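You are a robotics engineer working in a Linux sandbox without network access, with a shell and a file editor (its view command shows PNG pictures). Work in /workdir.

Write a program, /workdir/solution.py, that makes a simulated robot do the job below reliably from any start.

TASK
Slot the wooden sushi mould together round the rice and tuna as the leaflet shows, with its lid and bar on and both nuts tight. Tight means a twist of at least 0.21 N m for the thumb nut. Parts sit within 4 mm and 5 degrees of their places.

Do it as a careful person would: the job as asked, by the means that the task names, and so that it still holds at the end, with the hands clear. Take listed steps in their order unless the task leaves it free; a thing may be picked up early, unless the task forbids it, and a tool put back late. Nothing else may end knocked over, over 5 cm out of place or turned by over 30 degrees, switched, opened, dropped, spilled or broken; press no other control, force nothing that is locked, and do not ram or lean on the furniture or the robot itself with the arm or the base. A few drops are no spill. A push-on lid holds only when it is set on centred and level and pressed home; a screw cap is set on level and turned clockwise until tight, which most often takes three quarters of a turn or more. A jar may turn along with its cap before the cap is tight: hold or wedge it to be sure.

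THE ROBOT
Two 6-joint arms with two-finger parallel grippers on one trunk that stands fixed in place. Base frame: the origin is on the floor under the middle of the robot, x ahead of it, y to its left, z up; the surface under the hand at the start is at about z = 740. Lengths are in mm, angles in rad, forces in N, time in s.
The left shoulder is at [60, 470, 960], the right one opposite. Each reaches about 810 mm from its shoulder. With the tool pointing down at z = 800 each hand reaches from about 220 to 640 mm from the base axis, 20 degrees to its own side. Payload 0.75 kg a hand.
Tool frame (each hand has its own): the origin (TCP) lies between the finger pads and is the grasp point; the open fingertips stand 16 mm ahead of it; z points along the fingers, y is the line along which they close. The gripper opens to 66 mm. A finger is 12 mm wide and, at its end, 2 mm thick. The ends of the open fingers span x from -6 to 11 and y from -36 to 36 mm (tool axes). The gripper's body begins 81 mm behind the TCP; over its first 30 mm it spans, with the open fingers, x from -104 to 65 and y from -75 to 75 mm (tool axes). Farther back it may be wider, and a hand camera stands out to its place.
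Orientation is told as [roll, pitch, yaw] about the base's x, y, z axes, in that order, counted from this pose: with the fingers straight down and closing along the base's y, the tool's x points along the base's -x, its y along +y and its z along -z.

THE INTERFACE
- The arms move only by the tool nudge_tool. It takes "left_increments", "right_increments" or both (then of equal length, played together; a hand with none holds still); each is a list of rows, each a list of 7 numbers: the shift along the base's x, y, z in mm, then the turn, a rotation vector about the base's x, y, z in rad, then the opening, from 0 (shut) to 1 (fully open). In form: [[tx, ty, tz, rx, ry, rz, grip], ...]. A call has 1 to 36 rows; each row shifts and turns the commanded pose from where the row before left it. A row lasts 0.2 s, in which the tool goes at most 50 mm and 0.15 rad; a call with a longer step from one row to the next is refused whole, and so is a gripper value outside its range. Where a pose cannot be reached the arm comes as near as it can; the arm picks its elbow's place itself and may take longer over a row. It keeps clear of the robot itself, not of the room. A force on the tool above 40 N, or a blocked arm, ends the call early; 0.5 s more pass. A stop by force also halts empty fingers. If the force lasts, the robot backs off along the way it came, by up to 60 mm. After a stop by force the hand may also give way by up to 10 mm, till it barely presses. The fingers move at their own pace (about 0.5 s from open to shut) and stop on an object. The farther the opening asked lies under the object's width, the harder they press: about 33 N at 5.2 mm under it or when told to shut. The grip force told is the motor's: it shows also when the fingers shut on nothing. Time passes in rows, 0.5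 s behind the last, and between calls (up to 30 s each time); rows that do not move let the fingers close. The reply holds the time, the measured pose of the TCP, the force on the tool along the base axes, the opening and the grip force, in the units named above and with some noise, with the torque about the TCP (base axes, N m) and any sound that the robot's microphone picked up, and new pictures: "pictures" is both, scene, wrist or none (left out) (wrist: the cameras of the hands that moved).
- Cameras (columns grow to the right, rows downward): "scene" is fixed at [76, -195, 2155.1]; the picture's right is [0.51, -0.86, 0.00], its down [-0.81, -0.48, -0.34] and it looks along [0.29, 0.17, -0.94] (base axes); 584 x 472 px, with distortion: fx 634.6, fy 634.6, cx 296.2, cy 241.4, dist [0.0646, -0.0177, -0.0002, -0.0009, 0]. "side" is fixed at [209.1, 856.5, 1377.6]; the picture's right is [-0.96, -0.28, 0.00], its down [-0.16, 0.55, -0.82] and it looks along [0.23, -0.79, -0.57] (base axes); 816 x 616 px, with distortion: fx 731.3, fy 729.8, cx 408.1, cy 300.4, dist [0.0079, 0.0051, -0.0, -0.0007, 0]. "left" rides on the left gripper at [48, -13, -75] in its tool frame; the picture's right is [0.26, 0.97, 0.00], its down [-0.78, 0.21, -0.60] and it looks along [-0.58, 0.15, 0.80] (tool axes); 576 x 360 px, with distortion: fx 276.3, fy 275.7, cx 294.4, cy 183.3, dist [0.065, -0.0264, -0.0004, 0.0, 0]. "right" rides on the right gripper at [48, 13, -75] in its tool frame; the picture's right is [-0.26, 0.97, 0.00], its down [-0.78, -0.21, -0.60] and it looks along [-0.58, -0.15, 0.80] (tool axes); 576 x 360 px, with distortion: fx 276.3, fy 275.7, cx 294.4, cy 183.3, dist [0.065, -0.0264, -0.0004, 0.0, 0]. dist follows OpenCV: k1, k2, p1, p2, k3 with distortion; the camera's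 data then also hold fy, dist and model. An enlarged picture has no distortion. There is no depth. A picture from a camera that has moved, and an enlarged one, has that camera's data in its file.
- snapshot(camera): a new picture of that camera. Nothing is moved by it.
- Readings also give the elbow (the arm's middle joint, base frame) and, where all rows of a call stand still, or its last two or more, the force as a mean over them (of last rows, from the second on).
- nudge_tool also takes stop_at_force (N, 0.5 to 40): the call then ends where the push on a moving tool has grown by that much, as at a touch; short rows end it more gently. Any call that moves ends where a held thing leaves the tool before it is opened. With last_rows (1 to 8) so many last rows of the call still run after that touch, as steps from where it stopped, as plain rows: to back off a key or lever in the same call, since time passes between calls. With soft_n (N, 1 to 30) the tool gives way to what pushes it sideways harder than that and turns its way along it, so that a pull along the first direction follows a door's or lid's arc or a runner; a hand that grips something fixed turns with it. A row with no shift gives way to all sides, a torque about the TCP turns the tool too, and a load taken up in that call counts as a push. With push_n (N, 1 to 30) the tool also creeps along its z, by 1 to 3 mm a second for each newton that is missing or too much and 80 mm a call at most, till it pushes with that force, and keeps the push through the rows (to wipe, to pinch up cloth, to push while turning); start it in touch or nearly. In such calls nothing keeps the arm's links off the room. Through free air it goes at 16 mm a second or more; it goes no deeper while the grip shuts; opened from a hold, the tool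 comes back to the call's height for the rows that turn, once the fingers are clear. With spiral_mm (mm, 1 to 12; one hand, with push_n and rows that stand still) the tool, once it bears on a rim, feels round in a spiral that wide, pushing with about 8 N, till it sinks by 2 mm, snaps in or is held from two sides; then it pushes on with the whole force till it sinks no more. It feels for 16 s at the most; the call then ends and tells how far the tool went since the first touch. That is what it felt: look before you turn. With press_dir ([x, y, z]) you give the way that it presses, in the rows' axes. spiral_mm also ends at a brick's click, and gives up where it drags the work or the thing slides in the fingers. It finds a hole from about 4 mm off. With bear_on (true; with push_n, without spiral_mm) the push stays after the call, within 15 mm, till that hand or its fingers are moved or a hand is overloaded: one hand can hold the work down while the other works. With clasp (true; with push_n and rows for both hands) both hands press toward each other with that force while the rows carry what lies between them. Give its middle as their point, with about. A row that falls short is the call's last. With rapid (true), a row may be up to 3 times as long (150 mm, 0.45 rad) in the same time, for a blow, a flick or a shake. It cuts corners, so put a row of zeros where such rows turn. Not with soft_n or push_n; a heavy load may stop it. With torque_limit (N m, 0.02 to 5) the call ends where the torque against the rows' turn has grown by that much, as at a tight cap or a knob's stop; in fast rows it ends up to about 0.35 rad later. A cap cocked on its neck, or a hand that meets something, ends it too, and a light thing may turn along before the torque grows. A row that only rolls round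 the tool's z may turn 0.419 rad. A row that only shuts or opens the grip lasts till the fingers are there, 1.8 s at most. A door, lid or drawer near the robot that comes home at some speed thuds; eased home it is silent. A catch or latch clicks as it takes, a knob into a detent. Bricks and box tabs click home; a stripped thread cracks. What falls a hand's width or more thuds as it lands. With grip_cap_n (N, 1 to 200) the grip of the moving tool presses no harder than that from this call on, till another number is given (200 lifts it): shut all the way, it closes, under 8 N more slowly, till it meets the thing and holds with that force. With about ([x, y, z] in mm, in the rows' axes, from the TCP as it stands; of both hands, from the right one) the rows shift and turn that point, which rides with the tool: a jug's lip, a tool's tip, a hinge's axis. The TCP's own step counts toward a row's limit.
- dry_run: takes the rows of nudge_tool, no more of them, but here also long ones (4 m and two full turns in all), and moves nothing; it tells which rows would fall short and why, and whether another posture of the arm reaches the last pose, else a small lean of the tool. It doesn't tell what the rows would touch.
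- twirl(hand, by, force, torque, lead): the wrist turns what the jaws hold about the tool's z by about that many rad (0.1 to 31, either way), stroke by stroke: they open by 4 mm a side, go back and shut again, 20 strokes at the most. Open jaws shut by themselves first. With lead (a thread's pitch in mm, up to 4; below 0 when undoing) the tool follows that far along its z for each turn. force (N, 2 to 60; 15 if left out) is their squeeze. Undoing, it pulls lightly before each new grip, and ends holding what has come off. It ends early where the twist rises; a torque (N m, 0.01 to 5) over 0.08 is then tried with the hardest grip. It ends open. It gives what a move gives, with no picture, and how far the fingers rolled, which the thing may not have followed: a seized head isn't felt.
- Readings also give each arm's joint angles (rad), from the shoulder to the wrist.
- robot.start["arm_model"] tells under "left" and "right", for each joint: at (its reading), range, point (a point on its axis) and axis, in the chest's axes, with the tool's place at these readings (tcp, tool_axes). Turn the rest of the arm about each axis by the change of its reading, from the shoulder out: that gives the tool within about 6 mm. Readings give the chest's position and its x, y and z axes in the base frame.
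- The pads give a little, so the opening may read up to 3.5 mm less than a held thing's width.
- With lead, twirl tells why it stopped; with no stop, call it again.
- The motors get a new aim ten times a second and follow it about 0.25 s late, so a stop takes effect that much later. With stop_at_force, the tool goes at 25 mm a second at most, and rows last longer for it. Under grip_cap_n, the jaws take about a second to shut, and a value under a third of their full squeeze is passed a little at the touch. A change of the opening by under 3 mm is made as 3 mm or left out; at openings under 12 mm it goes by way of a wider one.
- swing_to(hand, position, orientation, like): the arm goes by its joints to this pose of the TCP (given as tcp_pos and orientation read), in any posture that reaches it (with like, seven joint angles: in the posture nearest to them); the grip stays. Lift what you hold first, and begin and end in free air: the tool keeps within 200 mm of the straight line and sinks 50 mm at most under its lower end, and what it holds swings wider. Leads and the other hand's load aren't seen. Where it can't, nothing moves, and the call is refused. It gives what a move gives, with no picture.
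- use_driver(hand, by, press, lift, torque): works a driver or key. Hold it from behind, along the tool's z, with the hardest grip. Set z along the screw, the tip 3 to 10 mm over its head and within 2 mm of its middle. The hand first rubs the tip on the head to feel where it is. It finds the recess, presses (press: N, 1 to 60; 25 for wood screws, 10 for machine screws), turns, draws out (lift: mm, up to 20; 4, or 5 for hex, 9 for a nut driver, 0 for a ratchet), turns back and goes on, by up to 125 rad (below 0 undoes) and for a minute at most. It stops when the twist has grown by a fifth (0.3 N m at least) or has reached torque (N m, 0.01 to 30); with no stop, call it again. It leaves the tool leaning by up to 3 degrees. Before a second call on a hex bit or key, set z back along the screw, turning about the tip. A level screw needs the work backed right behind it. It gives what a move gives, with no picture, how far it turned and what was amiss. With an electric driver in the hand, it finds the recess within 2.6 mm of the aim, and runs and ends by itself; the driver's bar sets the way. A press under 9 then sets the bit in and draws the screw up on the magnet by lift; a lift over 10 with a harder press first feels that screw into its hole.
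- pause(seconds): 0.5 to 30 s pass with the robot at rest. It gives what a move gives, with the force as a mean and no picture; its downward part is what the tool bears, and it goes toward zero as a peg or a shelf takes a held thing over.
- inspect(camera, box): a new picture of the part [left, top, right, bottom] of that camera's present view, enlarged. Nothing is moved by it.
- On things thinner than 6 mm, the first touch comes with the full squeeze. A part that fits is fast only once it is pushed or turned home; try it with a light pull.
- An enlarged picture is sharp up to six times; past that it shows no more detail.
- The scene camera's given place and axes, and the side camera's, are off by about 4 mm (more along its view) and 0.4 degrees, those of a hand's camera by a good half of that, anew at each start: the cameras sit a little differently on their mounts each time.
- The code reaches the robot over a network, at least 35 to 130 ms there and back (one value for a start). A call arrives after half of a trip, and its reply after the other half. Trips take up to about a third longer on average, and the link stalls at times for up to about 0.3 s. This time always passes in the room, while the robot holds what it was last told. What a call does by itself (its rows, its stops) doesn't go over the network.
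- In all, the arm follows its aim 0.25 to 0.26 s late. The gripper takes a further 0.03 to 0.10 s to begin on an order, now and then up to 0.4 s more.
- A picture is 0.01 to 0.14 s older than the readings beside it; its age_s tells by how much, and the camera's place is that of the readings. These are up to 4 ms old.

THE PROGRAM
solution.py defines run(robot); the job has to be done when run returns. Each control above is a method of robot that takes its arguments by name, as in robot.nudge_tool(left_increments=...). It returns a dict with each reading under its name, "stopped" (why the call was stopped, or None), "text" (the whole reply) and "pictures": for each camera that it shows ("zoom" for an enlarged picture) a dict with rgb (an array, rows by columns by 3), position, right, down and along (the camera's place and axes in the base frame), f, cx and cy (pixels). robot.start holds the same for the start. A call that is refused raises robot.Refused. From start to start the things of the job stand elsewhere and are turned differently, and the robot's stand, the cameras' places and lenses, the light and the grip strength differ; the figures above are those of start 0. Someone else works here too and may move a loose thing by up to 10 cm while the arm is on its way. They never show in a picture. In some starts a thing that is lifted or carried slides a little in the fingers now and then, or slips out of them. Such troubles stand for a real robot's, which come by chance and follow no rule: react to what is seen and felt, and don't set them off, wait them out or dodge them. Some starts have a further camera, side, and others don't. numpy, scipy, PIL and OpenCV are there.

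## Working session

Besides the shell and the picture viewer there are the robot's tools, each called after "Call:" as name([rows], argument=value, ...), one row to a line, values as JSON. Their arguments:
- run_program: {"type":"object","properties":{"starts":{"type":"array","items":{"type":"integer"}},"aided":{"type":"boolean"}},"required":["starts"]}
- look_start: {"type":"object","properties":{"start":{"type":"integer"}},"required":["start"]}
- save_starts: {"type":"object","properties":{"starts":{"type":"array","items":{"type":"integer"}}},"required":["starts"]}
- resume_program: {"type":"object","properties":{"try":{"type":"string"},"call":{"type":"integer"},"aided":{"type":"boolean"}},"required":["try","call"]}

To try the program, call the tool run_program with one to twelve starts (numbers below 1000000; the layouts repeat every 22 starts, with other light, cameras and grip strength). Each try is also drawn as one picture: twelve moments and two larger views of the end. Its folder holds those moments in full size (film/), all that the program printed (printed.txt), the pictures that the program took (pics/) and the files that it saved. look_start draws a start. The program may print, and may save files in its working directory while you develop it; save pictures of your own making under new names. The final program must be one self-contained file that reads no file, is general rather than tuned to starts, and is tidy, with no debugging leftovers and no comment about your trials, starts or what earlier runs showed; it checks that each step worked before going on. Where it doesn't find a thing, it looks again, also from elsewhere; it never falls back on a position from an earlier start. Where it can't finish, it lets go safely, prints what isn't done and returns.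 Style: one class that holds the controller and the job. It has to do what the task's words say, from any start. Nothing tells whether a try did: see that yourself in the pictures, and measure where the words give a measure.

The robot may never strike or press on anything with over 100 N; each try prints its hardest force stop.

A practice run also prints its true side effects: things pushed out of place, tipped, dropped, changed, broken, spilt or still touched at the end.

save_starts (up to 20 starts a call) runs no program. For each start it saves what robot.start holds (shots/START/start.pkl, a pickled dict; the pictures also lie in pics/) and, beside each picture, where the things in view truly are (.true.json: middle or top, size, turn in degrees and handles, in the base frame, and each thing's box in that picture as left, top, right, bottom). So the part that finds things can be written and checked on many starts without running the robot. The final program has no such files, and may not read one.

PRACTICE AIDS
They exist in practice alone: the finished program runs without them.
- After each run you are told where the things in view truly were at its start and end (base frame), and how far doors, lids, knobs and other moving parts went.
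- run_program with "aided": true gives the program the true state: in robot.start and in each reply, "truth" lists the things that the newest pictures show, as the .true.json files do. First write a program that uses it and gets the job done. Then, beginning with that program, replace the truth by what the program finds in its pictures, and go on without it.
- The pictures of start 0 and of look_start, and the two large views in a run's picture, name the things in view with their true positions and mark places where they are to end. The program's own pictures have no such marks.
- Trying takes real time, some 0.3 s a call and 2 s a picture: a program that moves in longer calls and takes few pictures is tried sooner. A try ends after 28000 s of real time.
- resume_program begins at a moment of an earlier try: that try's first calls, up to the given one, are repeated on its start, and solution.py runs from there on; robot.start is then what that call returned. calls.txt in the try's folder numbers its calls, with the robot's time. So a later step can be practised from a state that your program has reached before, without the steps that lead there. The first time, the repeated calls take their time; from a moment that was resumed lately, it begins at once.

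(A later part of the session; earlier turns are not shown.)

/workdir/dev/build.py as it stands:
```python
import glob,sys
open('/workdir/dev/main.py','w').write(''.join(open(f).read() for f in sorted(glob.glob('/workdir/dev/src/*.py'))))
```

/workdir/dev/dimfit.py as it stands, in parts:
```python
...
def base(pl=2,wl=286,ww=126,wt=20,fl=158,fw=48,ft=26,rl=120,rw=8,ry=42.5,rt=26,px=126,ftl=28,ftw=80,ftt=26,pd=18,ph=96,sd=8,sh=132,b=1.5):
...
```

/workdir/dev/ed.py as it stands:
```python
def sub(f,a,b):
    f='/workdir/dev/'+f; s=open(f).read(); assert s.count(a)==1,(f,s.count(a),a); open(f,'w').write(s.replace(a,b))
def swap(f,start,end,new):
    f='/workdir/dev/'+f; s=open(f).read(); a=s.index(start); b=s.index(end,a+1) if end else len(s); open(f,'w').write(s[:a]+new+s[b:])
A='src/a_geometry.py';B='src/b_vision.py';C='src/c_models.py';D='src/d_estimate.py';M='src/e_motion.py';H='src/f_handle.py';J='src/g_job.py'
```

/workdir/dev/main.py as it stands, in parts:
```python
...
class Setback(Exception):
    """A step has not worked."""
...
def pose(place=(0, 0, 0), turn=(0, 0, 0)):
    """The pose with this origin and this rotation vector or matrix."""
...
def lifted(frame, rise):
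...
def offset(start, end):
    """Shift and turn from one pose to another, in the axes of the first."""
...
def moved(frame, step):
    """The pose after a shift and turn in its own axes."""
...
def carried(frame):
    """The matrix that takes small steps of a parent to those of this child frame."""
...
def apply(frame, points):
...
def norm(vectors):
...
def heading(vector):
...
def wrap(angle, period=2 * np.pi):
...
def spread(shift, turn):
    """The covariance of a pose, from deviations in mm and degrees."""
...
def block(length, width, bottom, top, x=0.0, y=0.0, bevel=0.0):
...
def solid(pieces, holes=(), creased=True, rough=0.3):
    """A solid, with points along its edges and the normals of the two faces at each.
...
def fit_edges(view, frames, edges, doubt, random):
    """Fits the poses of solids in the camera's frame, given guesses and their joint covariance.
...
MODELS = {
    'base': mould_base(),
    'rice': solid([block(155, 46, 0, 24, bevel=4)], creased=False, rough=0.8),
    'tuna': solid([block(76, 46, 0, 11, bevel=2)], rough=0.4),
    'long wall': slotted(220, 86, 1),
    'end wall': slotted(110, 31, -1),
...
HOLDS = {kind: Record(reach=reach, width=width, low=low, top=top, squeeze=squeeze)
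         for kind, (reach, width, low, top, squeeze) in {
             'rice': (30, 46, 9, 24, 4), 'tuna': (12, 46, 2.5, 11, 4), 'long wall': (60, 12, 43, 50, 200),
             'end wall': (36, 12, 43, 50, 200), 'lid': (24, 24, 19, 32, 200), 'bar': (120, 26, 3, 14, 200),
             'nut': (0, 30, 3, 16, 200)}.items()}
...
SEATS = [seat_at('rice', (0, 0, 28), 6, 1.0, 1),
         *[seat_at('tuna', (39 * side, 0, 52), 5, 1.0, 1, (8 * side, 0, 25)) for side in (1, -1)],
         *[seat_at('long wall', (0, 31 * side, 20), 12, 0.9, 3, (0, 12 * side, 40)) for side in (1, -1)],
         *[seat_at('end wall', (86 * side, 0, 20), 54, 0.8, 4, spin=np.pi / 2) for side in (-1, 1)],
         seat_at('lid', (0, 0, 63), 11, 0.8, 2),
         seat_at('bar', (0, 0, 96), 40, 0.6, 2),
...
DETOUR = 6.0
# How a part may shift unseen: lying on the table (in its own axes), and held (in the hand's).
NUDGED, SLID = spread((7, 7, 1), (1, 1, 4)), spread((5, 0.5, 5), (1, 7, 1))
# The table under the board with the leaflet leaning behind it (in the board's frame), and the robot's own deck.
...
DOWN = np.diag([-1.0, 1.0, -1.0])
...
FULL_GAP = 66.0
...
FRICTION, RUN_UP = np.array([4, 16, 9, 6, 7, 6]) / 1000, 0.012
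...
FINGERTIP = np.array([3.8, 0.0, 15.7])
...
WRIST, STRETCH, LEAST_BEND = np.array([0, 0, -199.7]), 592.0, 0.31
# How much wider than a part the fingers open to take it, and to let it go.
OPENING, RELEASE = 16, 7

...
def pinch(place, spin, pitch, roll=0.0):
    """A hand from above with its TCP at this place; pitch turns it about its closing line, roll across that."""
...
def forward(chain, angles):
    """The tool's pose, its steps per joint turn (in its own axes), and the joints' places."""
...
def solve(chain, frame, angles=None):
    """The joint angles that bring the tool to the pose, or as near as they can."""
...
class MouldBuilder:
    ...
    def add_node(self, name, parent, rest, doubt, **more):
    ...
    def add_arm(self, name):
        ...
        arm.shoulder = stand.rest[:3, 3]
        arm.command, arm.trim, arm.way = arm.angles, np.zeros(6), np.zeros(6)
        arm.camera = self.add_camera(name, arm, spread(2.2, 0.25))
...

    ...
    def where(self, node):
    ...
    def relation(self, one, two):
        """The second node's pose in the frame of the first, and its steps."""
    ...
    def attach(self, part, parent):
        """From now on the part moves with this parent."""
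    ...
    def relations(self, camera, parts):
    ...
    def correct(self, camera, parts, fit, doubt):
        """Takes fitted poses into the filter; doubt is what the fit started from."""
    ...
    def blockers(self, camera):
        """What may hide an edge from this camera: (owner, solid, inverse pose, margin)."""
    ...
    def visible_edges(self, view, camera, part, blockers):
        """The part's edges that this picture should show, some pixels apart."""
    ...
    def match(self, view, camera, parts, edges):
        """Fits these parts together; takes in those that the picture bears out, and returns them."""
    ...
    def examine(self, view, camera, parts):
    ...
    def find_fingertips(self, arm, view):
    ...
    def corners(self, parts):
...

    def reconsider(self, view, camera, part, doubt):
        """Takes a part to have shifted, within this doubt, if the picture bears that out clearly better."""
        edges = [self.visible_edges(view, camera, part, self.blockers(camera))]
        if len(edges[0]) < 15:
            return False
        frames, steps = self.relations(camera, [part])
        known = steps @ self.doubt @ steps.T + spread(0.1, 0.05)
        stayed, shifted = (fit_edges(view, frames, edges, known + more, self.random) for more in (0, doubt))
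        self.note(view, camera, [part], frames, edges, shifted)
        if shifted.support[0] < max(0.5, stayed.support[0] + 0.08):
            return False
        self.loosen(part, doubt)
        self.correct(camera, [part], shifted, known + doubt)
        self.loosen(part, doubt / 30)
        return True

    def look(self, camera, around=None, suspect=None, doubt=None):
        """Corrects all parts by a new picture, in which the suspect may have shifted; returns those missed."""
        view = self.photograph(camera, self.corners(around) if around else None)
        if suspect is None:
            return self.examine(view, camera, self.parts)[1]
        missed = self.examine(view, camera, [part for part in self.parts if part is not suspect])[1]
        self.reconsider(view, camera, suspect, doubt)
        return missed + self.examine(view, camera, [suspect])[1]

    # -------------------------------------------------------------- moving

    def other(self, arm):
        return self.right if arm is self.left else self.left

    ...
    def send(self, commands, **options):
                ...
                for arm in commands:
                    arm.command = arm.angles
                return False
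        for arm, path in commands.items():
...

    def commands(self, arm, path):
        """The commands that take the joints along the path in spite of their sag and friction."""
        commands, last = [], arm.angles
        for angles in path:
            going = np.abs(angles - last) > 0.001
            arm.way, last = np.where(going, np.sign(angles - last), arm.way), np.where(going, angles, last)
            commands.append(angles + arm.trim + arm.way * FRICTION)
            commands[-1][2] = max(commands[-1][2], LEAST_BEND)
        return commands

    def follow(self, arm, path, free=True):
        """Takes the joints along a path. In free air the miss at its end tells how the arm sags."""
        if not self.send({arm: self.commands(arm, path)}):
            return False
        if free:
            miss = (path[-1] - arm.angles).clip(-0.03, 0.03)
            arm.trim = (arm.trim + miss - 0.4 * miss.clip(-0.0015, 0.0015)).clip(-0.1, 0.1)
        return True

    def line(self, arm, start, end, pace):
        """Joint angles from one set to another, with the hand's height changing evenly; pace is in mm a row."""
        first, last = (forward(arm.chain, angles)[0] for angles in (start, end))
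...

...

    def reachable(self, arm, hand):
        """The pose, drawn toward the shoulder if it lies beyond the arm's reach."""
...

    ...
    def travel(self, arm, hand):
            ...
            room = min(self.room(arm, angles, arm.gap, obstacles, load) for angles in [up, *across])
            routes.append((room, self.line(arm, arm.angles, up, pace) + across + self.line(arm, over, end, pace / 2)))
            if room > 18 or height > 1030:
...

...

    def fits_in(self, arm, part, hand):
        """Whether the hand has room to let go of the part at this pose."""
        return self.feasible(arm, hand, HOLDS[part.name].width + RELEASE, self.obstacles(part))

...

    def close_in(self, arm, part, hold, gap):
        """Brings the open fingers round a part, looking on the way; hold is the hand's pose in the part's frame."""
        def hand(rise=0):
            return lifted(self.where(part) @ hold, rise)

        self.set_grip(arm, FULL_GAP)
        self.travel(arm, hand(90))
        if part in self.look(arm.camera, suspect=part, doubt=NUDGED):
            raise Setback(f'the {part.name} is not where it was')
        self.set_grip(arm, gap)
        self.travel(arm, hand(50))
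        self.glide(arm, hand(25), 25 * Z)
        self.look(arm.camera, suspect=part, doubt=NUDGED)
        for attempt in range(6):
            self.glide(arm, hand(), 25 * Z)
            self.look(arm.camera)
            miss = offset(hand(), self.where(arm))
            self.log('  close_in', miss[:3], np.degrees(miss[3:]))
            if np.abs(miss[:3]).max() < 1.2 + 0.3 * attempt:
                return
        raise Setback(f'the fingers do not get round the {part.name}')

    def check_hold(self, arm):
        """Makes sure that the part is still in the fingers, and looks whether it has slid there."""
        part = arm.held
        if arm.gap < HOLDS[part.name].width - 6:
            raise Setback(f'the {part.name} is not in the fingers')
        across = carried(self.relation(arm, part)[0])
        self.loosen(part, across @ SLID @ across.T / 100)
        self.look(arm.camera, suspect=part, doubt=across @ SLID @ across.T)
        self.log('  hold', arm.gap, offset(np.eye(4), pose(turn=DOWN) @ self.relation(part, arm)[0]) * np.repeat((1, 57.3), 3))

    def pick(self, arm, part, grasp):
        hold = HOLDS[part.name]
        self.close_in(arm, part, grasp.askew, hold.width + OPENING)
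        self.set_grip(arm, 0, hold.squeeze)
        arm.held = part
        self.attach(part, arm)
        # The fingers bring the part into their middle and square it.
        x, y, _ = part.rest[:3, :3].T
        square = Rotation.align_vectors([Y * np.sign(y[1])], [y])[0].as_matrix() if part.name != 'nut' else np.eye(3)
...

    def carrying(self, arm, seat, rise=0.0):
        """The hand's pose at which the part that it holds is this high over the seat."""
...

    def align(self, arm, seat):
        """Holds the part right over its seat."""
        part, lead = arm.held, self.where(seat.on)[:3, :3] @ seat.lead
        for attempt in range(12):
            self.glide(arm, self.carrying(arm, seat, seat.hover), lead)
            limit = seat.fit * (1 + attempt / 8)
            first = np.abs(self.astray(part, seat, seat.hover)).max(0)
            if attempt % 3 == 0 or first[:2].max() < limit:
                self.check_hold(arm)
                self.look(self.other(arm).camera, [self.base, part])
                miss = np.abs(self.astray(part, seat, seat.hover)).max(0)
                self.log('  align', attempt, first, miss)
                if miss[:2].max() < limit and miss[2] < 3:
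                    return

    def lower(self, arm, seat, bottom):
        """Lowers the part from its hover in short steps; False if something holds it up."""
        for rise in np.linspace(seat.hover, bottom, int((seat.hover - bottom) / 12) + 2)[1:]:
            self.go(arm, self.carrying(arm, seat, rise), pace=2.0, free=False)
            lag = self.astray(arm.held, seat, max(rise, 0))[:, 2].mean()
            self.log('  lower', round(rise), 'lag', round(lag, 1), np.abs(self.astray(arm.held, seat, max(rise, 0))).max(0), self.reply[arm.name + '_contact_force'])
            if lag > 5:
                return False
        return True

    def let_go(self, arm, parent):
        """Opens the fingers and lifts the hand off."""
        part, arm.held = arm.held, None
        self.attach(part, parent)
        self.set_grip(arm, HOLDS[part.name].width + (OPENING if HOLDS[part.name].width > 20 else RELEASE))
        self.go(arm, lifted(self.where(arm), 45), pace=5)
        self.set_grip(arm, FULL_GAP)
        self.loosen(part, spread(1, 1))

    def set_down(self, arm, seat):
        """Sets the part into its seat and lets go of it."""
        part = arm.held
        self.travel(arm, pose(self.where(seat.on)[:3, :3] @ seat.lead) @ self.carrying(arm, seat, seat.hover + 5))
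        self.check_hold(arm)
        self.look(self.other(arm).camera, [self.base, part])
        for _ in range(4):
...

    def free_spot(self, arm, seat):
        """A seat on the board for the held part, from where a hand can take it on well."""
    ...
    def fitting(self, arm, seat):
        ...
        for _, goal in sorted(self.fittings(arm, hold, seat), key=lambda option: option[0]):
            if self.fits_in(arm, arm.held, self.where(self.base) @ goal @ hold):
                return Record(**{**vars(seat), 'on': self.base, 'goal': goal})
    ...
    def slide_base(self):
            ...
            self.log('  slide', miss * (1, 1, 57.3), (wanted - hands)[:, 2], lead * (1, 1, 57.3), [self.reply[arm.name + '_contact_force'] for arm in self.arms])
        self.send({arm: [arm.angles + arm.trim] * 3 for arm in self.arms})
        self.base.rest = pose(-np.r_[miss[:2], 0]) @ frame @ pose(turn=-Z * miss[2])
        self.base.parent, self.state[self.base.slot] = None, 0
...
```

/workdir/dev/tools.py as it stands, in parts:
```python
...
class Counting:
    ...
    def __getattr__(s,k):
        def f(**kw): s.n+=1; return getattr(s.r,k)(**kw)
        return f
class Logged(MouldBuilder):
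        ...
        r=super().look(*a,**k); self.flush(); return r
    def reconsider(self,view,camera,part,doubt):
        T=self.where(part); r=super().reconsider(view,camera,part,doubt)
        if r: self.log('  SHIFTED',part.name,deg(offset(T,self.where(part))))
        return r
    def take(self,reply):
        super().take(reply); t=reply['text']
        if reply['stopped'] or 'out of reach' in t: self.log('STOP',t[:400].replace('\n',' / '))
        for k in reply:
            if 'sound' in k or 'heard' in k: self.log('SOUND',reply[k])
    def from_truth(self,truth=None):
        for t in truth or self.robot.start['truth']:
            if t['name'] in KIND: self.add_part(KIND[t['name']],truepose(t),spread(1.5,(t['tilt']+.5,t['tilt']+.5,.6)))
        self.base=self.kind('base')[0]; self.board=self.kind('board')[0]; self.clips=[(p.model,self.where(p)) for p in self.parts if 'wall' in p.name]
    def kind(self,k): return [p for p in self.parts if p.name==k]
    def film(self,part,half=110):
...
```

```bash
cd /workdir; for s in 0 5 7 11; do echo == $s; grep MARK runs/015_start$s/log.txt | tr '\n' ';'; echo; done; ls runs/015_start11 runs/015_start11/state; cat dev/exp3.py dev/tune.py dev/mont.py dev/layouts.py solution.py; ls start0/pics shots/0 shots/0/pics
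```

```text
== 0
[45] MARK calibrated call 20;[132] MARK slid call 72;[183] MARK seat0 call 105;
== 5
[45] MARK calibrated call 20;[144] MARK slid call 76;[194] MARK seat0 call 108;[237] MARK seat1 call 139;[290] MARK seat2 call 173;[370] MARK seat3 call 219;[437] MARK seat4 call 259;
== 7
[48] MARK calibrated call 20;[142] MARK slid call 72;[200] MARK seat0 call 106;[249] MARK seat1 call 140;[303] MARK seat2 call 175;[375] MARK seat3 call 214;[441] MARK seat4 call 255;[521] MARK seat5 call 305;
== 11
[45] MARK calibrated call 20;[138] MARK slid call 74;[201] MARK seat0 call 113;[253] MARK seat1 call 146;[303] MARK seat2 call 180;[374] MARK seat3 call 219;
runs/015_start11:
calls.txt
film
film.png
fit
log.txt
look
pics
printed.txt
side
solution.py
state

runs/015_start11/state:
calibrated.pkl
seat0.pkl
seat1.pkl
seat2.pkl
seat3.pkl
slid.pkl
from tools import *
def run(robot):
    b=begin(robot); out=[]
    b.park(b.left); arm=b.right
    for name,H in (('far',pinch((276,66,872),0,0)@pose(turn=Z*0)),('near',pinch((276,-110,872),0,0))):
        if name=='far': H=pose((276,66,872))@pose(turn=Y*-0.45)@pose(turn=DOWN)
        b.travel(arm,lifted(H,40)); q0=b.aim(arm,H)
        # friction bands: approach the same joint target from both sides
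        for rep in range(2):
            for sg in (1,-1):
                way=sg*np.array([1,1,-1,1,1,1]); 
                b.send({arm:[q0+arm.trim-way*0.05]*3}); b.send({arm:list(np.linspace(q0+arm.trim-way*.05,q0+arm.trim,12))})
                b.log(name,'band',sg,(arm.command-arm.angles)*way*1e3)
        for variant in ('old','cmd','cmd','one'):
            for k in range(3): b.glide(arm,H,25*Z)
            e=lambda dz:(b.where(arm)[:3,3]-lifted(H,dz)[:3,3])
            b.log(name,variant,'hover',e(0),arm.way); last=q0
            for dz in ((-12,-24,-36,-48) if variant!='one' else (-48,)):
                q=b.aim(arm,lifted(H,dz))
                if variant=='old': b.go(arm,lifted(H,dz),pace=2,free=False)
                else: b.send({arm:list(arm.command+np.linspace(0,1,7 if variant=='cmd' else 20)[1:,None]*(q-last))})
                b.log('   ',dz,e(dz),(arm.angles-q)*1e3,'dq',(q-last)*1e3); last=q
from tools import *
import glob
def cases(kind,runs,minedges=30,maxn=40,near=500):
    out=[]
    for r in runs:
        for f in sorted(glob.glob(f'/workdir/runs/{r}/look/*.pkl')):
            b,e=load(f); b.quiet=True
            cam={'scene':b.scene,'left':b.left.camera,'right':b.right.camera}[e[0]]
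            for p in b.kind(kind):
                T=b.relation(cam,p)[0]
                if T[2,3]<20 or e[1]['f']/T[2,3]<276/near or abs(T[0,3]/T[2,3]*e[1]['f'])>350 or abs(T[1,3]/T[2,3]*e[1]['f'])>250: continue
                out.append((f,b,cam,p,e))
    rng=np.random.default_rng(0); rng.shuffle(out); res=[]
    for f,b,cam,p,e in out:
        v=lookview(e); bl=b.blockers(cam)
        if len(b.visible_edges(v,cam,p,bl))>=minedges: res.append((f,b,cam,p,v,bl))
        if len(res)>=maxn: break
    return res
def score(C,model,doubt=spread(1.5,1.5),draw=False):
    S=[];ims=[]
    for f,b,cam,p,v,bl in C:
        p.model=model; ed=[b.visible_edges(v,cam,p,bl)]; fr=[b.relation(cam,p)[0]]
        if len(ed[0])<8: continue
        fit=fit_edges(v,fr,ed,doubt,np.random.default_rng(0)); S.append(fit.support[0])
        if draw: im=canvas(v); drawfit(im,v,ed,fit); ims.append(im)
    return (np.array(S),ims) if draw else np.array(S)
import sys,cv2,numpy as np,glob
def mont(ims,cols=3,w=None,out='/tmp/m.png',labels=None):
    w=w or ims[0].shape[1]
    ims=[cv2.resize(i,(w,int(i.shape[0]*w/i.shape[1])),interpolation=cv2.INTER_AREA if w<i.shape[1] else cv2.INTER_CUBIC) for i in ims]
    h=max(i.shape[0] for i in ims)
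    ims=[np.vstack([i,np.zeros((h-i.shape[0],w,3),np.uint8)]) for i in ims]
    for k,i in enumerate(ims):
        if labels: cv2.putText(i,str(labels[k]),(4,16),0,0.5,(0,255,255),1)
    while len(ims)%cols: ims.append(np.zeros_like(ims[0]))
    cv2.imwrite(out,np.vstack([np.hstack(ims[i:i+cols]) for i in range(0,len(ims),cols)]))
if __name__=='__main__':
    cols=int(sys.argv[1]); w=int(sys.argv[2]); fs=sys.argv[3:]
    mont([cv2.imread(f) for f in fs],cols,w,labels=[f.split('/')[-1][:-4] for f in fs])
import sys; sys.path.insert(0,'/workdir/dev')
import json,glob,numpy as np,cv2
from mont import mont
DIM={'mould base':(290,130),'long wall':(220,12),'end wall':(110,12),'mould lid':(157,48),'clamp bar':(290,26),'thumb nut':(30,30),'rice bar':(155,46),'tuna slice':(76,46),'black cutting board':(800,300)}
COL={'mould base':(120,200,230),'long wall':(150,220,250),'end wall':(40,120,230),'mould lid':(100,230,200),'clamp bar':(40,60,150),'thumb nut':(0,220,255),'rice bar':(255,255,255),'tuna slice':(0,0,255),'black cutting board':(70,70,70)}
def things(s):
    out=[]
    for f in sorted(glob.glob(f'/workdir/shots/{s}/pics/000_*.true.json')):
        d=json.load(open(f)); d=d if isinstance(d,list) else d['things']
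        for t in d:
            if not any(o['name']==t['name'] and np.linalg.norm(np.array(o['centre'])-t['centre'])<3 for o in out): out.append(t)
    return out
if __name__=='__main__':
    ims=[]
    for s in range(22):
        im=np.full((270,480,3),20,np.uint8); P=lambda x,y:(int(240-y*.4),int(310-x*.4))
        cv2.line(im,P(180,600),P(180,-600),(200,200,200),1)
        for y in(470,-470): cv2.circle(im,P(60,y),int(590*.4),(90,60,60),1)
        for t in sorted(things(s),key=lambda t:'board' not in t['name']):
            if t['name'] not in DIM: continue
            l,w=DIM[t['name']]; a=np.radians(t['yaw']); c=np.array(t['centre'][:2]); R=np.array([[np.cos(a),-np.sin(a)],[np.sin(a),np.cos(a)]])
            pts=np.array([P(*(c+R@[i*l/2,j*w/2])) for i,j in((1,1),(1,-1),(-1,-1),(-1,1))]); cv2.fillPoly(im,[pts],COL[t['name']],cv2.LINE_AA)
        ims.append(im)
    mont(ims,4,labels=list(range(22)))
import sys; sys.path.insert(0,'/workdir/dev')
from exp3 import run
shots/0:
pics
start.pkl

shots/0/pics:
000_left.json
000_left.png
000_left.true.json
000_right.json
000_right.png
000_right.true.json
000_scene.json
000_scene.png
000_scene.true.json
000_side.json
000_side.png
000_side.true.json

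start0/pics:
000_left.json
000_left.png
000_right.json
000_right.png
000_scene.json
000_scene.png
000_side.json
000_side.png
```

View /workdir/start0/pics/000_side.png

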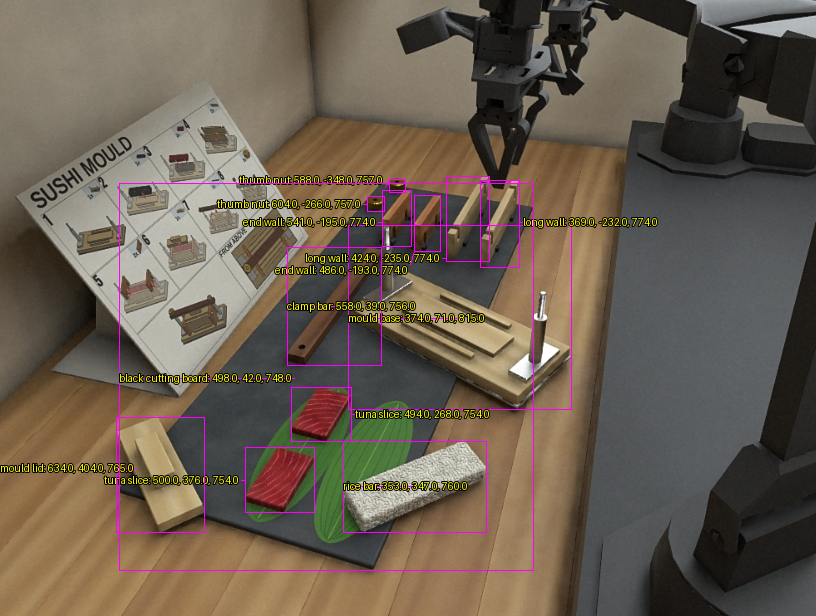

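```bash
cd /workdir; awk '/MARK seat4/{f=1} f' runs/015_start7/log.txt | grep -v ' pic ' | cut -c1-170 | head -70; grep -h SHIFTED runs/015_*/log.txt | cut -c1-100 | wc -l
```

```text
[441] MARK seat4 call 255
[441] PLAN end wall right cost 0.5 direct [17.3  0.  57.6] pitch 0.3 roll 0
[443] travel right [ 506.7 -232.   897.1] room 26 rise 0
[448] travel right [ 506.7 -232.   857.1] room 26 rise 0
[456]   close_in [-1.6 -1.   1.3] [-0.1  0.1  0.2]
[460]   close_in [-1.8  1.5 -1.1] [0.2 0.  0.1]
[464]   close_in [-0.6 -0.9  0.1] [ 0.2 -0.   0.1]
[466]   hold 11.1 [-17.2   0.1 -57.6  -0.1  17.5   0.2]
[469]   hold 11.1 [-17.3   0.2 -57.8  -0.   17.5   0.2]
[469] travel right [ 258.2 -103.1  901.1] room 21 rise 0
[480]   hold 11.1 [-17.3   0.2 -57.8  -0.2  17.7   0.1]
[484]   hold 11.1 [-18.    0.2 -57.   -0.2  17.9   0. ]
[484]   align 0 [3.2 3.3 3.3] [4.  4.  3.4]
[488]   hold 11.1 [-17.9   0.3 -57.2   0.   17.7  -0.1]
[488]   align 1 [0.4 0.6 0.4] [0.9 1.2 1.1]
[496]   SHIFTED end wall [ 1.   0.1 -2.6  0.1 -0.3  0.3]
[496]   hold 11.1 [-16.8   0.2 -59.5   0.8  16.2  -0. ]
[496]   align 3 [1.6 0.6 1.5] [3.1 3.8 8.5]
[500]   SHIFTED end wall [ 4.3 -1.8 -3.3 -1.1 -3.4  1.4]
[500]   hold 11.1 [-18.    0.5 -63.   -0.5  23.1   0.8]
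[500]   align 4 [0.8 0.3 0.5] [2.8 2.2 2.3]
[504]   SHIFTED end wall [ 1.  -0.  -0.7 -0.2  0.1  0.2]
[504]   hold 11.1 [-17.9  -0.1 -61.1  -1.5  21.1   0.2]
[504]   align 5 [1.2 0.2 0.5] [0.9 0.3 0.6]
[507]   lower 42 lag 2.4 [0.3 0.9 2.5] [-1.1, -2.9, 4.4]
[509]   lower 31 lag 3.7 [1.5 1.5 4. ] [0.9, 1.8, 7.0]
[511]   lower 19 lag 4.2 [2.7 2.  4.6] [0.6, 1.0, 9.0]
[513]   lower 8 lag 3.5 [1.7 0.1 3.6] [0.4, -0.2, 6.5]
[515]   lower -4 lag 1.0 [1.9 0.9 1.2] [-1.0, -0.6, 10.9]
[515]   hold 11.1 [-18.9  -0.1 -59.9  -1.6  21.9  -0.1]
[515]   down True [1.4 0.6 3.1]
[521]   RELEASED end wall [-0.2 -0.   2.1  0.6  1.5 -0.1]
[521] MARK seat5 call 305
[521] PLAN end wall right cost 2.5 direct [19.3  0.  56.6] pitch 0.45 roll 0
[522] travel right [ 561.7 -234.   896.2] room 26 rise 30
[532]   SHIFTED end wall [-0.  -1.   0.1 -0.8  0.   0.3]
[534] travel right [ 561.5 -233.9  856.4] room 26 rise 0
[542]   close_in [-0.4 -1.1 -0.5] [ 0.   0.  -0.1]
[545]   hold 11.1 [-19.5   0.3 -57.    0.5  25.8   0.2]
[547]   SHIFTED end wall [-0.9  0.9  0.5  1.   1.4 -0.4]
[547]   hold 11.1 [-18.9   0.5 -57.2   1.6  24.3   0.1]
[547] travel right [255.3  68.5 900.5] room 20 rise 0
[558]   hold 11.1 [-18.8   0.5 -57.2   1.7  24.4   0.1]
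[562]   hold 11.1 [-20.    0.4 -56.3   1.5  25.6   0. ]
[562]   align 0 [2.7 2.1 5.5] [2.5 1.1 4.6]
[566]   hold 11.1 [-19.8   0.5 -56.7   1.4  25.3  -0.1]
[566]   align 1 [0.3 0.6 3.5] [0.4 1.2 4.1]
[570]   SHIFTED end wall [ 3.1 -0.5 -2.2 -0.4 -3.1  0.7]
[570]   hold 11.1 [-20.2   0.3 -58.2   0.9  28.8   0.4]
[570]   align 2 [0.5 0.1 0.4] [1.1 2.6 5.1]
[574]   hold 11.1 [-20.2   0.4 -58.4   0.6  28.3  -0.1]
[574]   align 3 [0.4 0.4 1.7] [1.4 0.6 1.7]
[579]   SHIFTED end wall [-0.6  0.2  1.3  0.1  1.2  0.3]
[579]   hold 11.1 [-19.4   0.2 -58.1   0.5  26.7  -0. ]
[579]   align 4 [0.4 0.1 0.7] [0.6 0.9 1. ]
[581]   lower 42 lag 4.1 [3.1 0.6 4.4] [-1.9, -9.2, 3.0]
[583]   lower 31 lag 5.8 [3.3 0.8 6. ] [2.2, 3.8, 5.7]
[583]   hold 11.1 [-19.9   0.3 -58.5   0.3  27.6  -0.2]
[583]   down False [ 2.3  0.5 35.6]
[589]   SHIFTED end wall [-0.6  0.1  0.5  0.2  1.5  0.3]
[589]   hold 11.1 [-18.9   0.3 -58.9   0.3  25.5  -0. ]
[589]   align 0 [0.4 0.5 0.8] [0.8 0.9 1.6]
[597]   hold 11.1 [-20.1   0.3 -58.4   0.2  27.5  -0.1]
[597]   align 2 [0.4 0.3 1.1] [1.1 1.4 0.8]
[601]   SHIFTED end wall [-1.7  0.3  1.8  0.1  3.1  0.1]
[601]   hold 11.1 [-18.8   0.2 -57.9   0.4  24.5  -0.1]
[601]   align 3 [0.6 0.4 1.6] [0.3 0.4 1.8]
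[604]   lower 42 lag -2.3 [0.2 0.6 2.4] [-0.3, 1.0, 4.5]
[606]   lower 31 lag 1.4 [0.5 0.3 1.6] [-1.3, 0.0, 4.9]
[608]   lower 19 lag 3.9 [2.2 0.5 4.4] [-3.4, -12.0, 5.4]
57
```

```bash
cd /workdir/dev; cat > /tmp/e.py <<'EOF'
import sys; sys.path.insert(0,'/workdir/dev')
from ed import *
sub(C,"solid([block(155, 46, 0, 24, bevel=4)], creased=False, rough=0.8)","solid([block(155, 45.5, 0, 24, bevel=5)], creased=False, rough=1.0)")
sub(C,"'long wall': (60, 12, 43, 50, 200)","'long wall': (60, 12, 44.5, 50, 200)")
sub(C,"OPENING, RELEASE = 16, 7","OPENING, RELEASE = 16, 5")
sub(D,"arm.command, arm.trim, arm.way = arm.angles, np.zeros(6), np.zeros(6)","arm.command, arm.target, arm.trim, arm.way = arm.angles, arm.angles, np.zeros(6), np.zeros(6)")
swap(D,"    def reconsider(",None,'''    def reconsider(self, view, camera, part, doubt):
        """Whether the picture shows the part; it is taken to have shifted, within this doubt, if that fits clearly better."""
        edges = [self.visible_edges(view, camera, part, self.blockers(camera))]
        if len(edges[0]) < 15:
            return False
        frames, steps = self.relations(camera, [part])
        known = steps @ self.doubt @ steps.T + spread(0.1, 0.05)
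        stayed, shifted = (fit_edges(view, frames, edges, known + doubt * share, self.random) for share in (0.01, 1))
        self.note(view, camera, [part], frames, edges, stayed)
        self.note(view, camera, [part], frames, edges, shifted)
        if shifted.support[0] < max(0.5, stayed.support[0] + 0.15):
            if part.parent is not camera.parent or camera is self.scene:
                self.match(view, camera, [part], edges)
            return stayed.support[0] > 0.45
        self.loosen(part, doubt)
        self.correct(camera, [part], shifted, known + doubt)
        self.loosen(part, doubt / 30)
        return True

    def look(self, camera, around=None):
        """Corrects all parts by a new picture; returns those that it should show and doesn't."""
        return self.examine(self.photograph(camera, self.corners(around) if around else None), camera, self.parts)[1]

    def sight(self, camera, part, doubt, around=None):
        """Corrects all parts by a new picture; tells whether it shows this one, which may have shifted."""
        view = self.photograph(camera, self.corners(around) if around else None)
        self.examine(view, camera, [each for each in self.parts if each is not part])
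        return self.reconsider(view, camera, part, doubt)
''')
sub(M,"                    arm.command = arm.angles\n","                    arm.command = arm.target = arm.angles\n")
swap(M,"    def commands(","    def line(",'''    def commands(self, arm, path):
        """The commands that take the joints along the path in spite of their sag and friction."""
        commands, last = [], arm.target
        busy = np.ptp([last, *path], axis=0) > FRICTION / 2
        for angles in path:
            going = busy & (np.abs(angles - last) > 0.001)
            arm.way, last = np.where(going, np.sign(angles - last), arm.way), np.where(going, angles, last)
            commands.append(angles + arm.trim + arm.way * FRICTION)
            commands[-1][2] = max(commands[-1][2], LEAST_BEND)
        arm.target = path[-1]
        return commands

    def follow(self, arm, path, learn=0.03):
        """Takes the joints along a path. The miss at its end, up to learn (rad), is put down to the arm's sag."""
        if not self.send({arm: self.commands(arm, path)}):
            return False
        miss = (path[-1] - arm.angles).clip(-learn, learn)
        arm.trim = (arm.trim + miss - 0.4 * miss.clip(-0.0015, 0.0015)).clip(-0.1, 0.1)
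        return True

''')
swap(M,"    def go(","    def reachable(",'''    def go(self, arm, hand, pace=6.0, learn=0.03):
        """Moves the hand straight on to a true pose nearby."""
        start, end = (forward(arm.chain, angles)[0]
                      for angles in (arm.target, self.aim(arm, self.reachable(arm, hand), arm.target)))
        step = offset(start, end)
        count, path = int(max(norm(step[:3]), 150 * norm(step[3:])) / pace) + 1, [arm.target]
        for share in np.arange(1, count + 1) / count:
            path.append(solve(arm.chain, moved(start, share * step), path[-1]))
        return self.follow(arm, path[1:], learn)

    def glide(self, arm, hand, lead, learn=0.03):
        """Comes to a pose from a little way off, slowly and with every joint sliding, which lands best."""
        end = self.aim(arm, hand, arm.angles)
        run = end - self.aim(arm, self.reachable(arm, pose(lead) @ hand), end)
        way = np.where(np.abs(run) > 0.002, np.sign(run), (1, 1, 1, -1, 1, 1))
        start = end - way * np.maximum(np.abs(run), RUN_UP)
        path = self.line(arm, arm.target, start, 10.0)
        count = max(10, round(norm(lead) / 3))
        return self.follow(arm, [*path, start, *np.linspace(start, end, count + 1)[1:]], learn)

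''')
sub(M,"self.line(arm, arm.angles, up, pace) + across","self.line(arm, arm.target, up, pace) + across")
sub(H,"def fits_in(self, arm, part, hand):","def fits_in(self, arm, part, hand, margin=1.5):")
sub(H,"HOLDS[part.name].width + RELEASE, self.obstacles(part))","HOLDS[part.name].width + RELEASE, self.obstacles(part), margin)")
sub(H,"if self.fits_in(arm, arm.held, self.where(self.base) @ goal @ hold):","if self.fits_in(arm, arm.held, self.where(self.base) @ goal @ hold, -2):")
swap(H,"    def close_in(","    def carrying(",'''    def close_in(self, arm, part, hold, gap):
        """Brings the open fingers round a part, looking on the way; hold is the hand's pose in the part's frame."""
        def hand(rise=0):
            return lifted(self.where(part) @ hold, rise)

        def check():
            if not self.sight(arm.camera, part, NUDGED):
                raise Setback(f'the {part.name} is not where it was')

        self.set_grip(arm, FULL_GAP)
        self.travel(arm, hand(90))
        check()
        self.set_grip(arm, gap)
        self.travel(arm, hand(50))
        self.glide(arm, hand(25), 25 * Z)
        check()
        for attempt in range(6):
            self.glide(arm, hand(), 25 * Z, learn=0.006)
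            check()
            miss = np.abs((self.where(arm) - hand())[:3, 3])
            self.log('  close_in', (self.where(arm) - hand())[:3, 3])
            if (miss < np.array([1.5, 1.5, 0.8]) * (1 + attempt / 4)).all():
                return
            if attempt and miss[2] > 5:
                break
        raise Setback(f'the fingers do not get round the {part.name}')

    def slide_doubt(self, arm):
        across = carried(self.relation(arm, arm.held)[0])
        return across @ SLID @ across.T

    def check_hold(self, arm, watched=False):
        """Makes sure that the part is still in the fingers, and looks whether it has slid there."""
        part = arm.held
        if arm.gap < HOLDS[part.name].width - 6:
            raise Setback(f'the {part.name} is not in the fingers')
        self.sight(arm.camera, part, self.slide_doubt(arm))
        if watched:
            self.sight(self.other(arm).camera, part, self.slide_doubt(arm), [self.base, part])
        self.log('  hold', arm.gap, offset(np.eye(4), pose(turn=DOWN) @ self.relation(part, arm)[0]) * np.repeat((1, 57.3), 3))

    def pick(self, arm, part, grasp):
        hold = HOLDS[part.name]
        self.close_in(arm, part, grasp.askew, hold.width + OPENING)
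        self.set_grip(arm, 0, hold.squeeze)
        arm.held = part
        self.attach(part, arm)
        # The fingers bring the part into their middle and square it.
        x, y, _ = part.rest[:3, :3].T
        square = Rotation.align_vectors([Y * np.sign(y[1])], [y])[0].as_matrix() if part.name != 'nut' else np.eye(3)
        part.rest = pose(FINGERTIP, square) @ pose(-FINGERTIP) @ part.rest
        part.rest[1, 3] = 0
        across = carried(part.rest)
        self.loosen(part, across @ spread(0.6, (0.8, 0.8, 0.5)) @ across.T * (1 + 30 * abs(grasp.roll)) ** 2)
        self.go(arm, lifted(self.where(arm), 35), pace=5)
        self.check_hold(arm)
        self.look(arm.camera)

    def inspect_work(self, arm, part):
        """Looks at a part that was just let go through both hands' cameras; True if one of them finds it."""
        return any([self.sight(self.other(arm).camera, part, SETTLED, [self.base, part]), self.sight(arm.camera, part, SETTLED)])

''')
sub(C,"# How a part may shift unseen: lying on the table (in its own axes), and held (in the hand's).\nNUDGED, SLID = spread((7, 7, 1), (1, 1, 4)), spread((5, 0.5, 5), (1, 7, 1))",
"# How a part may shift unseen: lying on the table and when let go (in its own axes), and held (in the hand's).\nNUDGED, SETTLED, SLID = spread((7, 7, 1), (1, 1, 4)), spread(4, 3), spread((5, 0.5, 5), (1, 7, 1))")
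swap(H,"    def align(","    def free_spot(",'''    def align(self, arm, seat):
        """Holds the part right over its seat."""
        part, lead = arm.held, self.where(seat.on)[:3, :3] @ seat.lead
        for attempt in range(12):
            self.glide(arm, self.carrying(arm, seat, seat.hover), lead)
            limit = seat.fit * (1 + attempt / 8)
            first = np.abs(self.astray(part, seat, seat.hover)).max(0)
            if attempt % 4 == 0 or first[:2].max() < limit:
                self.check_hold(arm, watched=True)
                miss = np.abs(self.astray(part, seat, seat.hover)).max(0)
                self.log('  align', attempt, first, miss)
                if miss[:2].max() < limit and miss[2] < 3:
                    return

    def lower(self, arm, seat, bottom):
        """Lowers the part from its hover in short steps; False if something holds it up."""
        for rise in np.linspace(seat.hover, bottom, int((seat.hover - bottom) / 10) + 2)[1:]:
            self.go(arm, self.carrying(arm, seat, rise), pace=2.0, learn=0)
            lag = self.astray(arm.held, seat, max(rise, 0))[:, 2].mean()
            self.log('  lower', round(rise), 'lag', round(lag, 1), np.abs(self.astray(arm.held, seat, max(rise, 0))).max(0), self.reply[arm.name + '_contact_force'])
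            if lag > 12:
                return False
        return True

    def let_go(self, arm, parent):
        """Opens the fingers and lifts the hand off."""
        part, arm.held = arm.held, None
        self.attach(part, parent)
        self.set_grip(arm, HOLDS[part.name].width + (OPENING if HOLDS[part.name].width > 20 else RELEASE))
        self.go(arm, lifted(self.where(arm), 45), pace=5)
        self.set_grip(arm, FULL_GAP)
        self.loosen(part, spread(1, 1))

    def bring(self, arm, seat):
        self.travel(arm, pose(self.where(seat.on)[:3, :3] @ seat.lead) @ self.carrying(arm, seat, seat.hover + 5))
        self.loosen(arm.held, self.slide_doubt(arm) / 50)
        self.check_hold(arm, watched=True)

    def set_down(self, arm, seat):
        """Sets the part into its seat and lets go of it."""
        part = arm.held
        self.bring(arm, seat)
        for _ in range(4):
            self.align(arm, seat)
            down = self.lower(arm, seat, -seat.press)
            self.loosen(part, self.slide_doubt(arm) / 50)
            self.check_hold(arm, watched=True)
            self.log('  down', down, np.abs(self.astray(part, seat)).max(0))
            self.film(part)
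            if down and self.astray(part, seat)[:, 2].mean() < 2.5:
                break
            self.go(arm, self.carrying(arm, seat, seat.hover + 5), pace=4, learn=0)
        else:
            raise Setback(f'the {part.name} does not go in')
        self.let_go(arm, seat.on)
        found = self.inspect_work(arm, part)
        self.log('  RELEASED', part.name, found, offset(seat.goal, self.relation(seat.on, part)[0]) * np.repeat((1, 57.3), 3))

''')
sub(H,"        self.send({arm: [arm.angles + arm.trim] * 3 for arm in self.arms})\n","        self.send({arm: self.commands(arm, [arm.angles] * 3) for arm in self.arms})\n")
sub('tools.py','''    def reconsider(self,view,camera,part,doubt):
        T=self.where(part); r=super().reconsider(view,camera,part,doubt)
        if r: self.log('  SHIFTED',part.name,deg(offset(T,self.where(part))))
        return r
''','''    def reconsider(self,view,camera,part,doubt):
        T=self.where(part); self.shifted=0; r=super().reconsider(view,camera,part,doubt)
        if self.shifted>1: self.log('  SHIFTED',camera.name,part.name,deg(offset(T,self.where(part))))
        return r
    def loosen(self,node,doubt): self.shifted=getattr(self,'shifted',0)+1; super().loosen(node,doubt)
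    def sight(self,camera,part,*a,**k):
        r=super().sight(camera,part,*a,**k); self.txt+=[self.versus(part)]; self.flush(); return r
    def versus(self,part):
        T=getattr(self.robot,'truth',None) or []; B=[t for t in T if t['name']=='mould base']; c=apply(self.where(part),part.model.middle)
        P=sorted([t for t in T if KIND.get(t['name'])==part.name],key=lambda t:norm(c-t['centre']))
        if not P: return ''
        if B and part is not self.base: self.gauge=apply(self.where(self.base),self.base.model.middle)-B[0]['centre']
        return f"ERR{c-P[0]['centre']-getattr(self,'gauge',0)} yaw {np.degrees(wrap(heading(self.where(part)[:,0])-np.radians(P[0]['yaw']),np.pi)):.1f} tilt {np.degrees(np.arccos(min(1,self.where(part)[2,2]))):.1f}/{P[0]['tilt']}"
''')
sub('tools.py',"        def f(**kw): s.n+=1; return getattr(s.r,k)(**kw)\n","""        if k=='truth': return None
        def f(**kw):
            s.n+=1; r=getattr(s.r,k)(**kw)
            if r.get('truth'): s.truth=r['truth']
            return r
""")
EOF
python /tmp/e.py && python build.py
cat > exp2.py <<'EOF'
from tools import *
def calibrate(b):
    for arm in b.arms: b.park(arm)
    b.look(b.scene); b.look(b.scene,[b.board])
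    for arm in b.arms:
        b.find_fingertips(arm,b.photograph(arm.camera)); b.flush()
        for az,t in((2.0,apply(b.where(b.base),[0,0,20])),(2.9,[450,arm.side*250,760]),(1.0,[400,arm.side*150,760])):
            b.travel(arm,b.view_pose(arm,np.array(t),arm.side*az,1.0,360)); b.look(arm.camera)
        b.log(arm.name,b.state[arm.bias]*57.3,deg(b.state[arm.parent.slot]),deg(b.state[arm.camera.slot]),'trim',arm.trim*1e3)
        b.travel(arm,pinch((350,arm.side*400,980),0,0))
def face_base(b):
    if b.where(b.base)[1,0]<0:
        T=pose(turn=Z*np.pi); n=b.add_node('base',b.base,T,spread(.01,.01),model=b.base.model); b.attach(n,None); b.parts[b.parts.index(b.base)]=n; b.base=n
def recover(b):
    for arm in b.arms:
        if arm.held:
            if arm.gap>HOLDS[arm.held.name].width-6: b.set_down(arm,b.free_spot(arm,SEATS[0]))
            else: b.attach(arm.held,None); arm.held=None
    for arm in b.arms: b.set_grip(arm,66 if arm.gap<8 else arm.gap+6); b.go(arm,lifted(b.where(arm),60)); b.park(arm)
    b.photograph(b.scene); T=[t for t in b.robot.truth if t['name'] in KIND]
    for kind in MODELS:
        P=b.kind(kind); Q=[t for t in T if KIND[t['name']]==kind]; d=lambda p,t:norm(apply(b.where(p),p.model.middle)-t['centre'])
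        while P and Q:
            p,t=min(itertools.product(P,Q),key=lambda x:d(*x)); P.remove(p); Q.remove(t)
            if d(p,t)>10:
                b.log('MOVED',kind,apply(b.where(p),p.model.middle),t['centre'],t['yaw'],t['tilt'])
                if t['tilt']>35: raise RuntimeError('fallen '+kind)
                p.parent=None; p.rest=truepose(t); b.state[p.slot]=0; b.doubt[p.slot]=0; b.doubt[:,p.slot]=0; b.loosen(p,spread(4,(t['tilt']+.5,t['tilt']+.5,1))); p.goal=None
    b.look(b.scene,[b.board])
def nut(b,arm,s):
    part=arm.held; b.bring(arm,s); b.align(arm,s); b.mark('nuthover'); b.film(part,50)
    b.lower(arm,s,14); b.check_hold(arm,True); b.film(part,50); b.mark('nutdown')
    for k in range(3):
        r=b.robot.twirl(hand=arm.name,by=6.3,torque=0.25,lead=1.25); b.take(r); b.log('TWIRL',r['text'].replace('\n',' / ')[:700])
        b.photograph(b.other(arm).camera,b.corners([part])); b.log([(t['centre'],t['yaw'],t['tilt']) for t in b.robot.truth if t['name']=='thumb nut'],b.relation(b.base,arm)[0][:3,3]); b.film(part,50)
    raise RuntimeError('nut done')
def install(b,seat):
    for _ in range(3):
        part=min([p for p in b.kind(seat.kind) if not p.goal],key=lambda p:norm(b.where(p)[:3,3]-(b.where(b.base)@seat.goal)[:3,3]))
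        arm,grasp=b.plan(part,seat); b.watch(b.other(arm)); b.pick(arm,part,grasp); s=b.fitting(arm,seat)
        if s and seat.kind=='nut': part.goal=seat; nut(b,arm,s); return
        b.set_down(arm,s or b.free_spot(arm,seat))
        if s: part.goal=seat; return
def tries(b,f):
    for _ in range(4):
        try: return f()
        except Setback as e: b.log('SETBACK',e); recover(b)
    raise RuntimeError('gave up')
def slide(b):
    for _ in range(4):
        if not b.base_is_ready(): b.slide_base()
def run(robot):
    b=begin(robot); b.from_truth()
    try:
        calibrate(b); b.mark('calibrated'); tries(b,lambda:slide(b))
        face_base(b); b.log('base',deg(offset(np.eye(4),b.relation(b.board,b.base)[0]))); b.mark('slid')
        for i,seat in enumerate(SEATS): tries(b,lambda:install(b,seat)); b.mark(f'seat{i}')
    except Exception: b.log(traceback.format_exc()); print(traceback.format_exc()[-60:])
    b.flush()
EOF
cat > /workdir/solution.py <<'EOF'
import sys; sys.path.insert(0,'/workdir/dev')
from exp2 import run
EOF
python -c "import exp2"; df -h /workdir | tail -1; du -sh /workdir/runs
```

```text
/dev/vda        252G  2.9G   79G   4% /
1.2G	/workdir/runs
```

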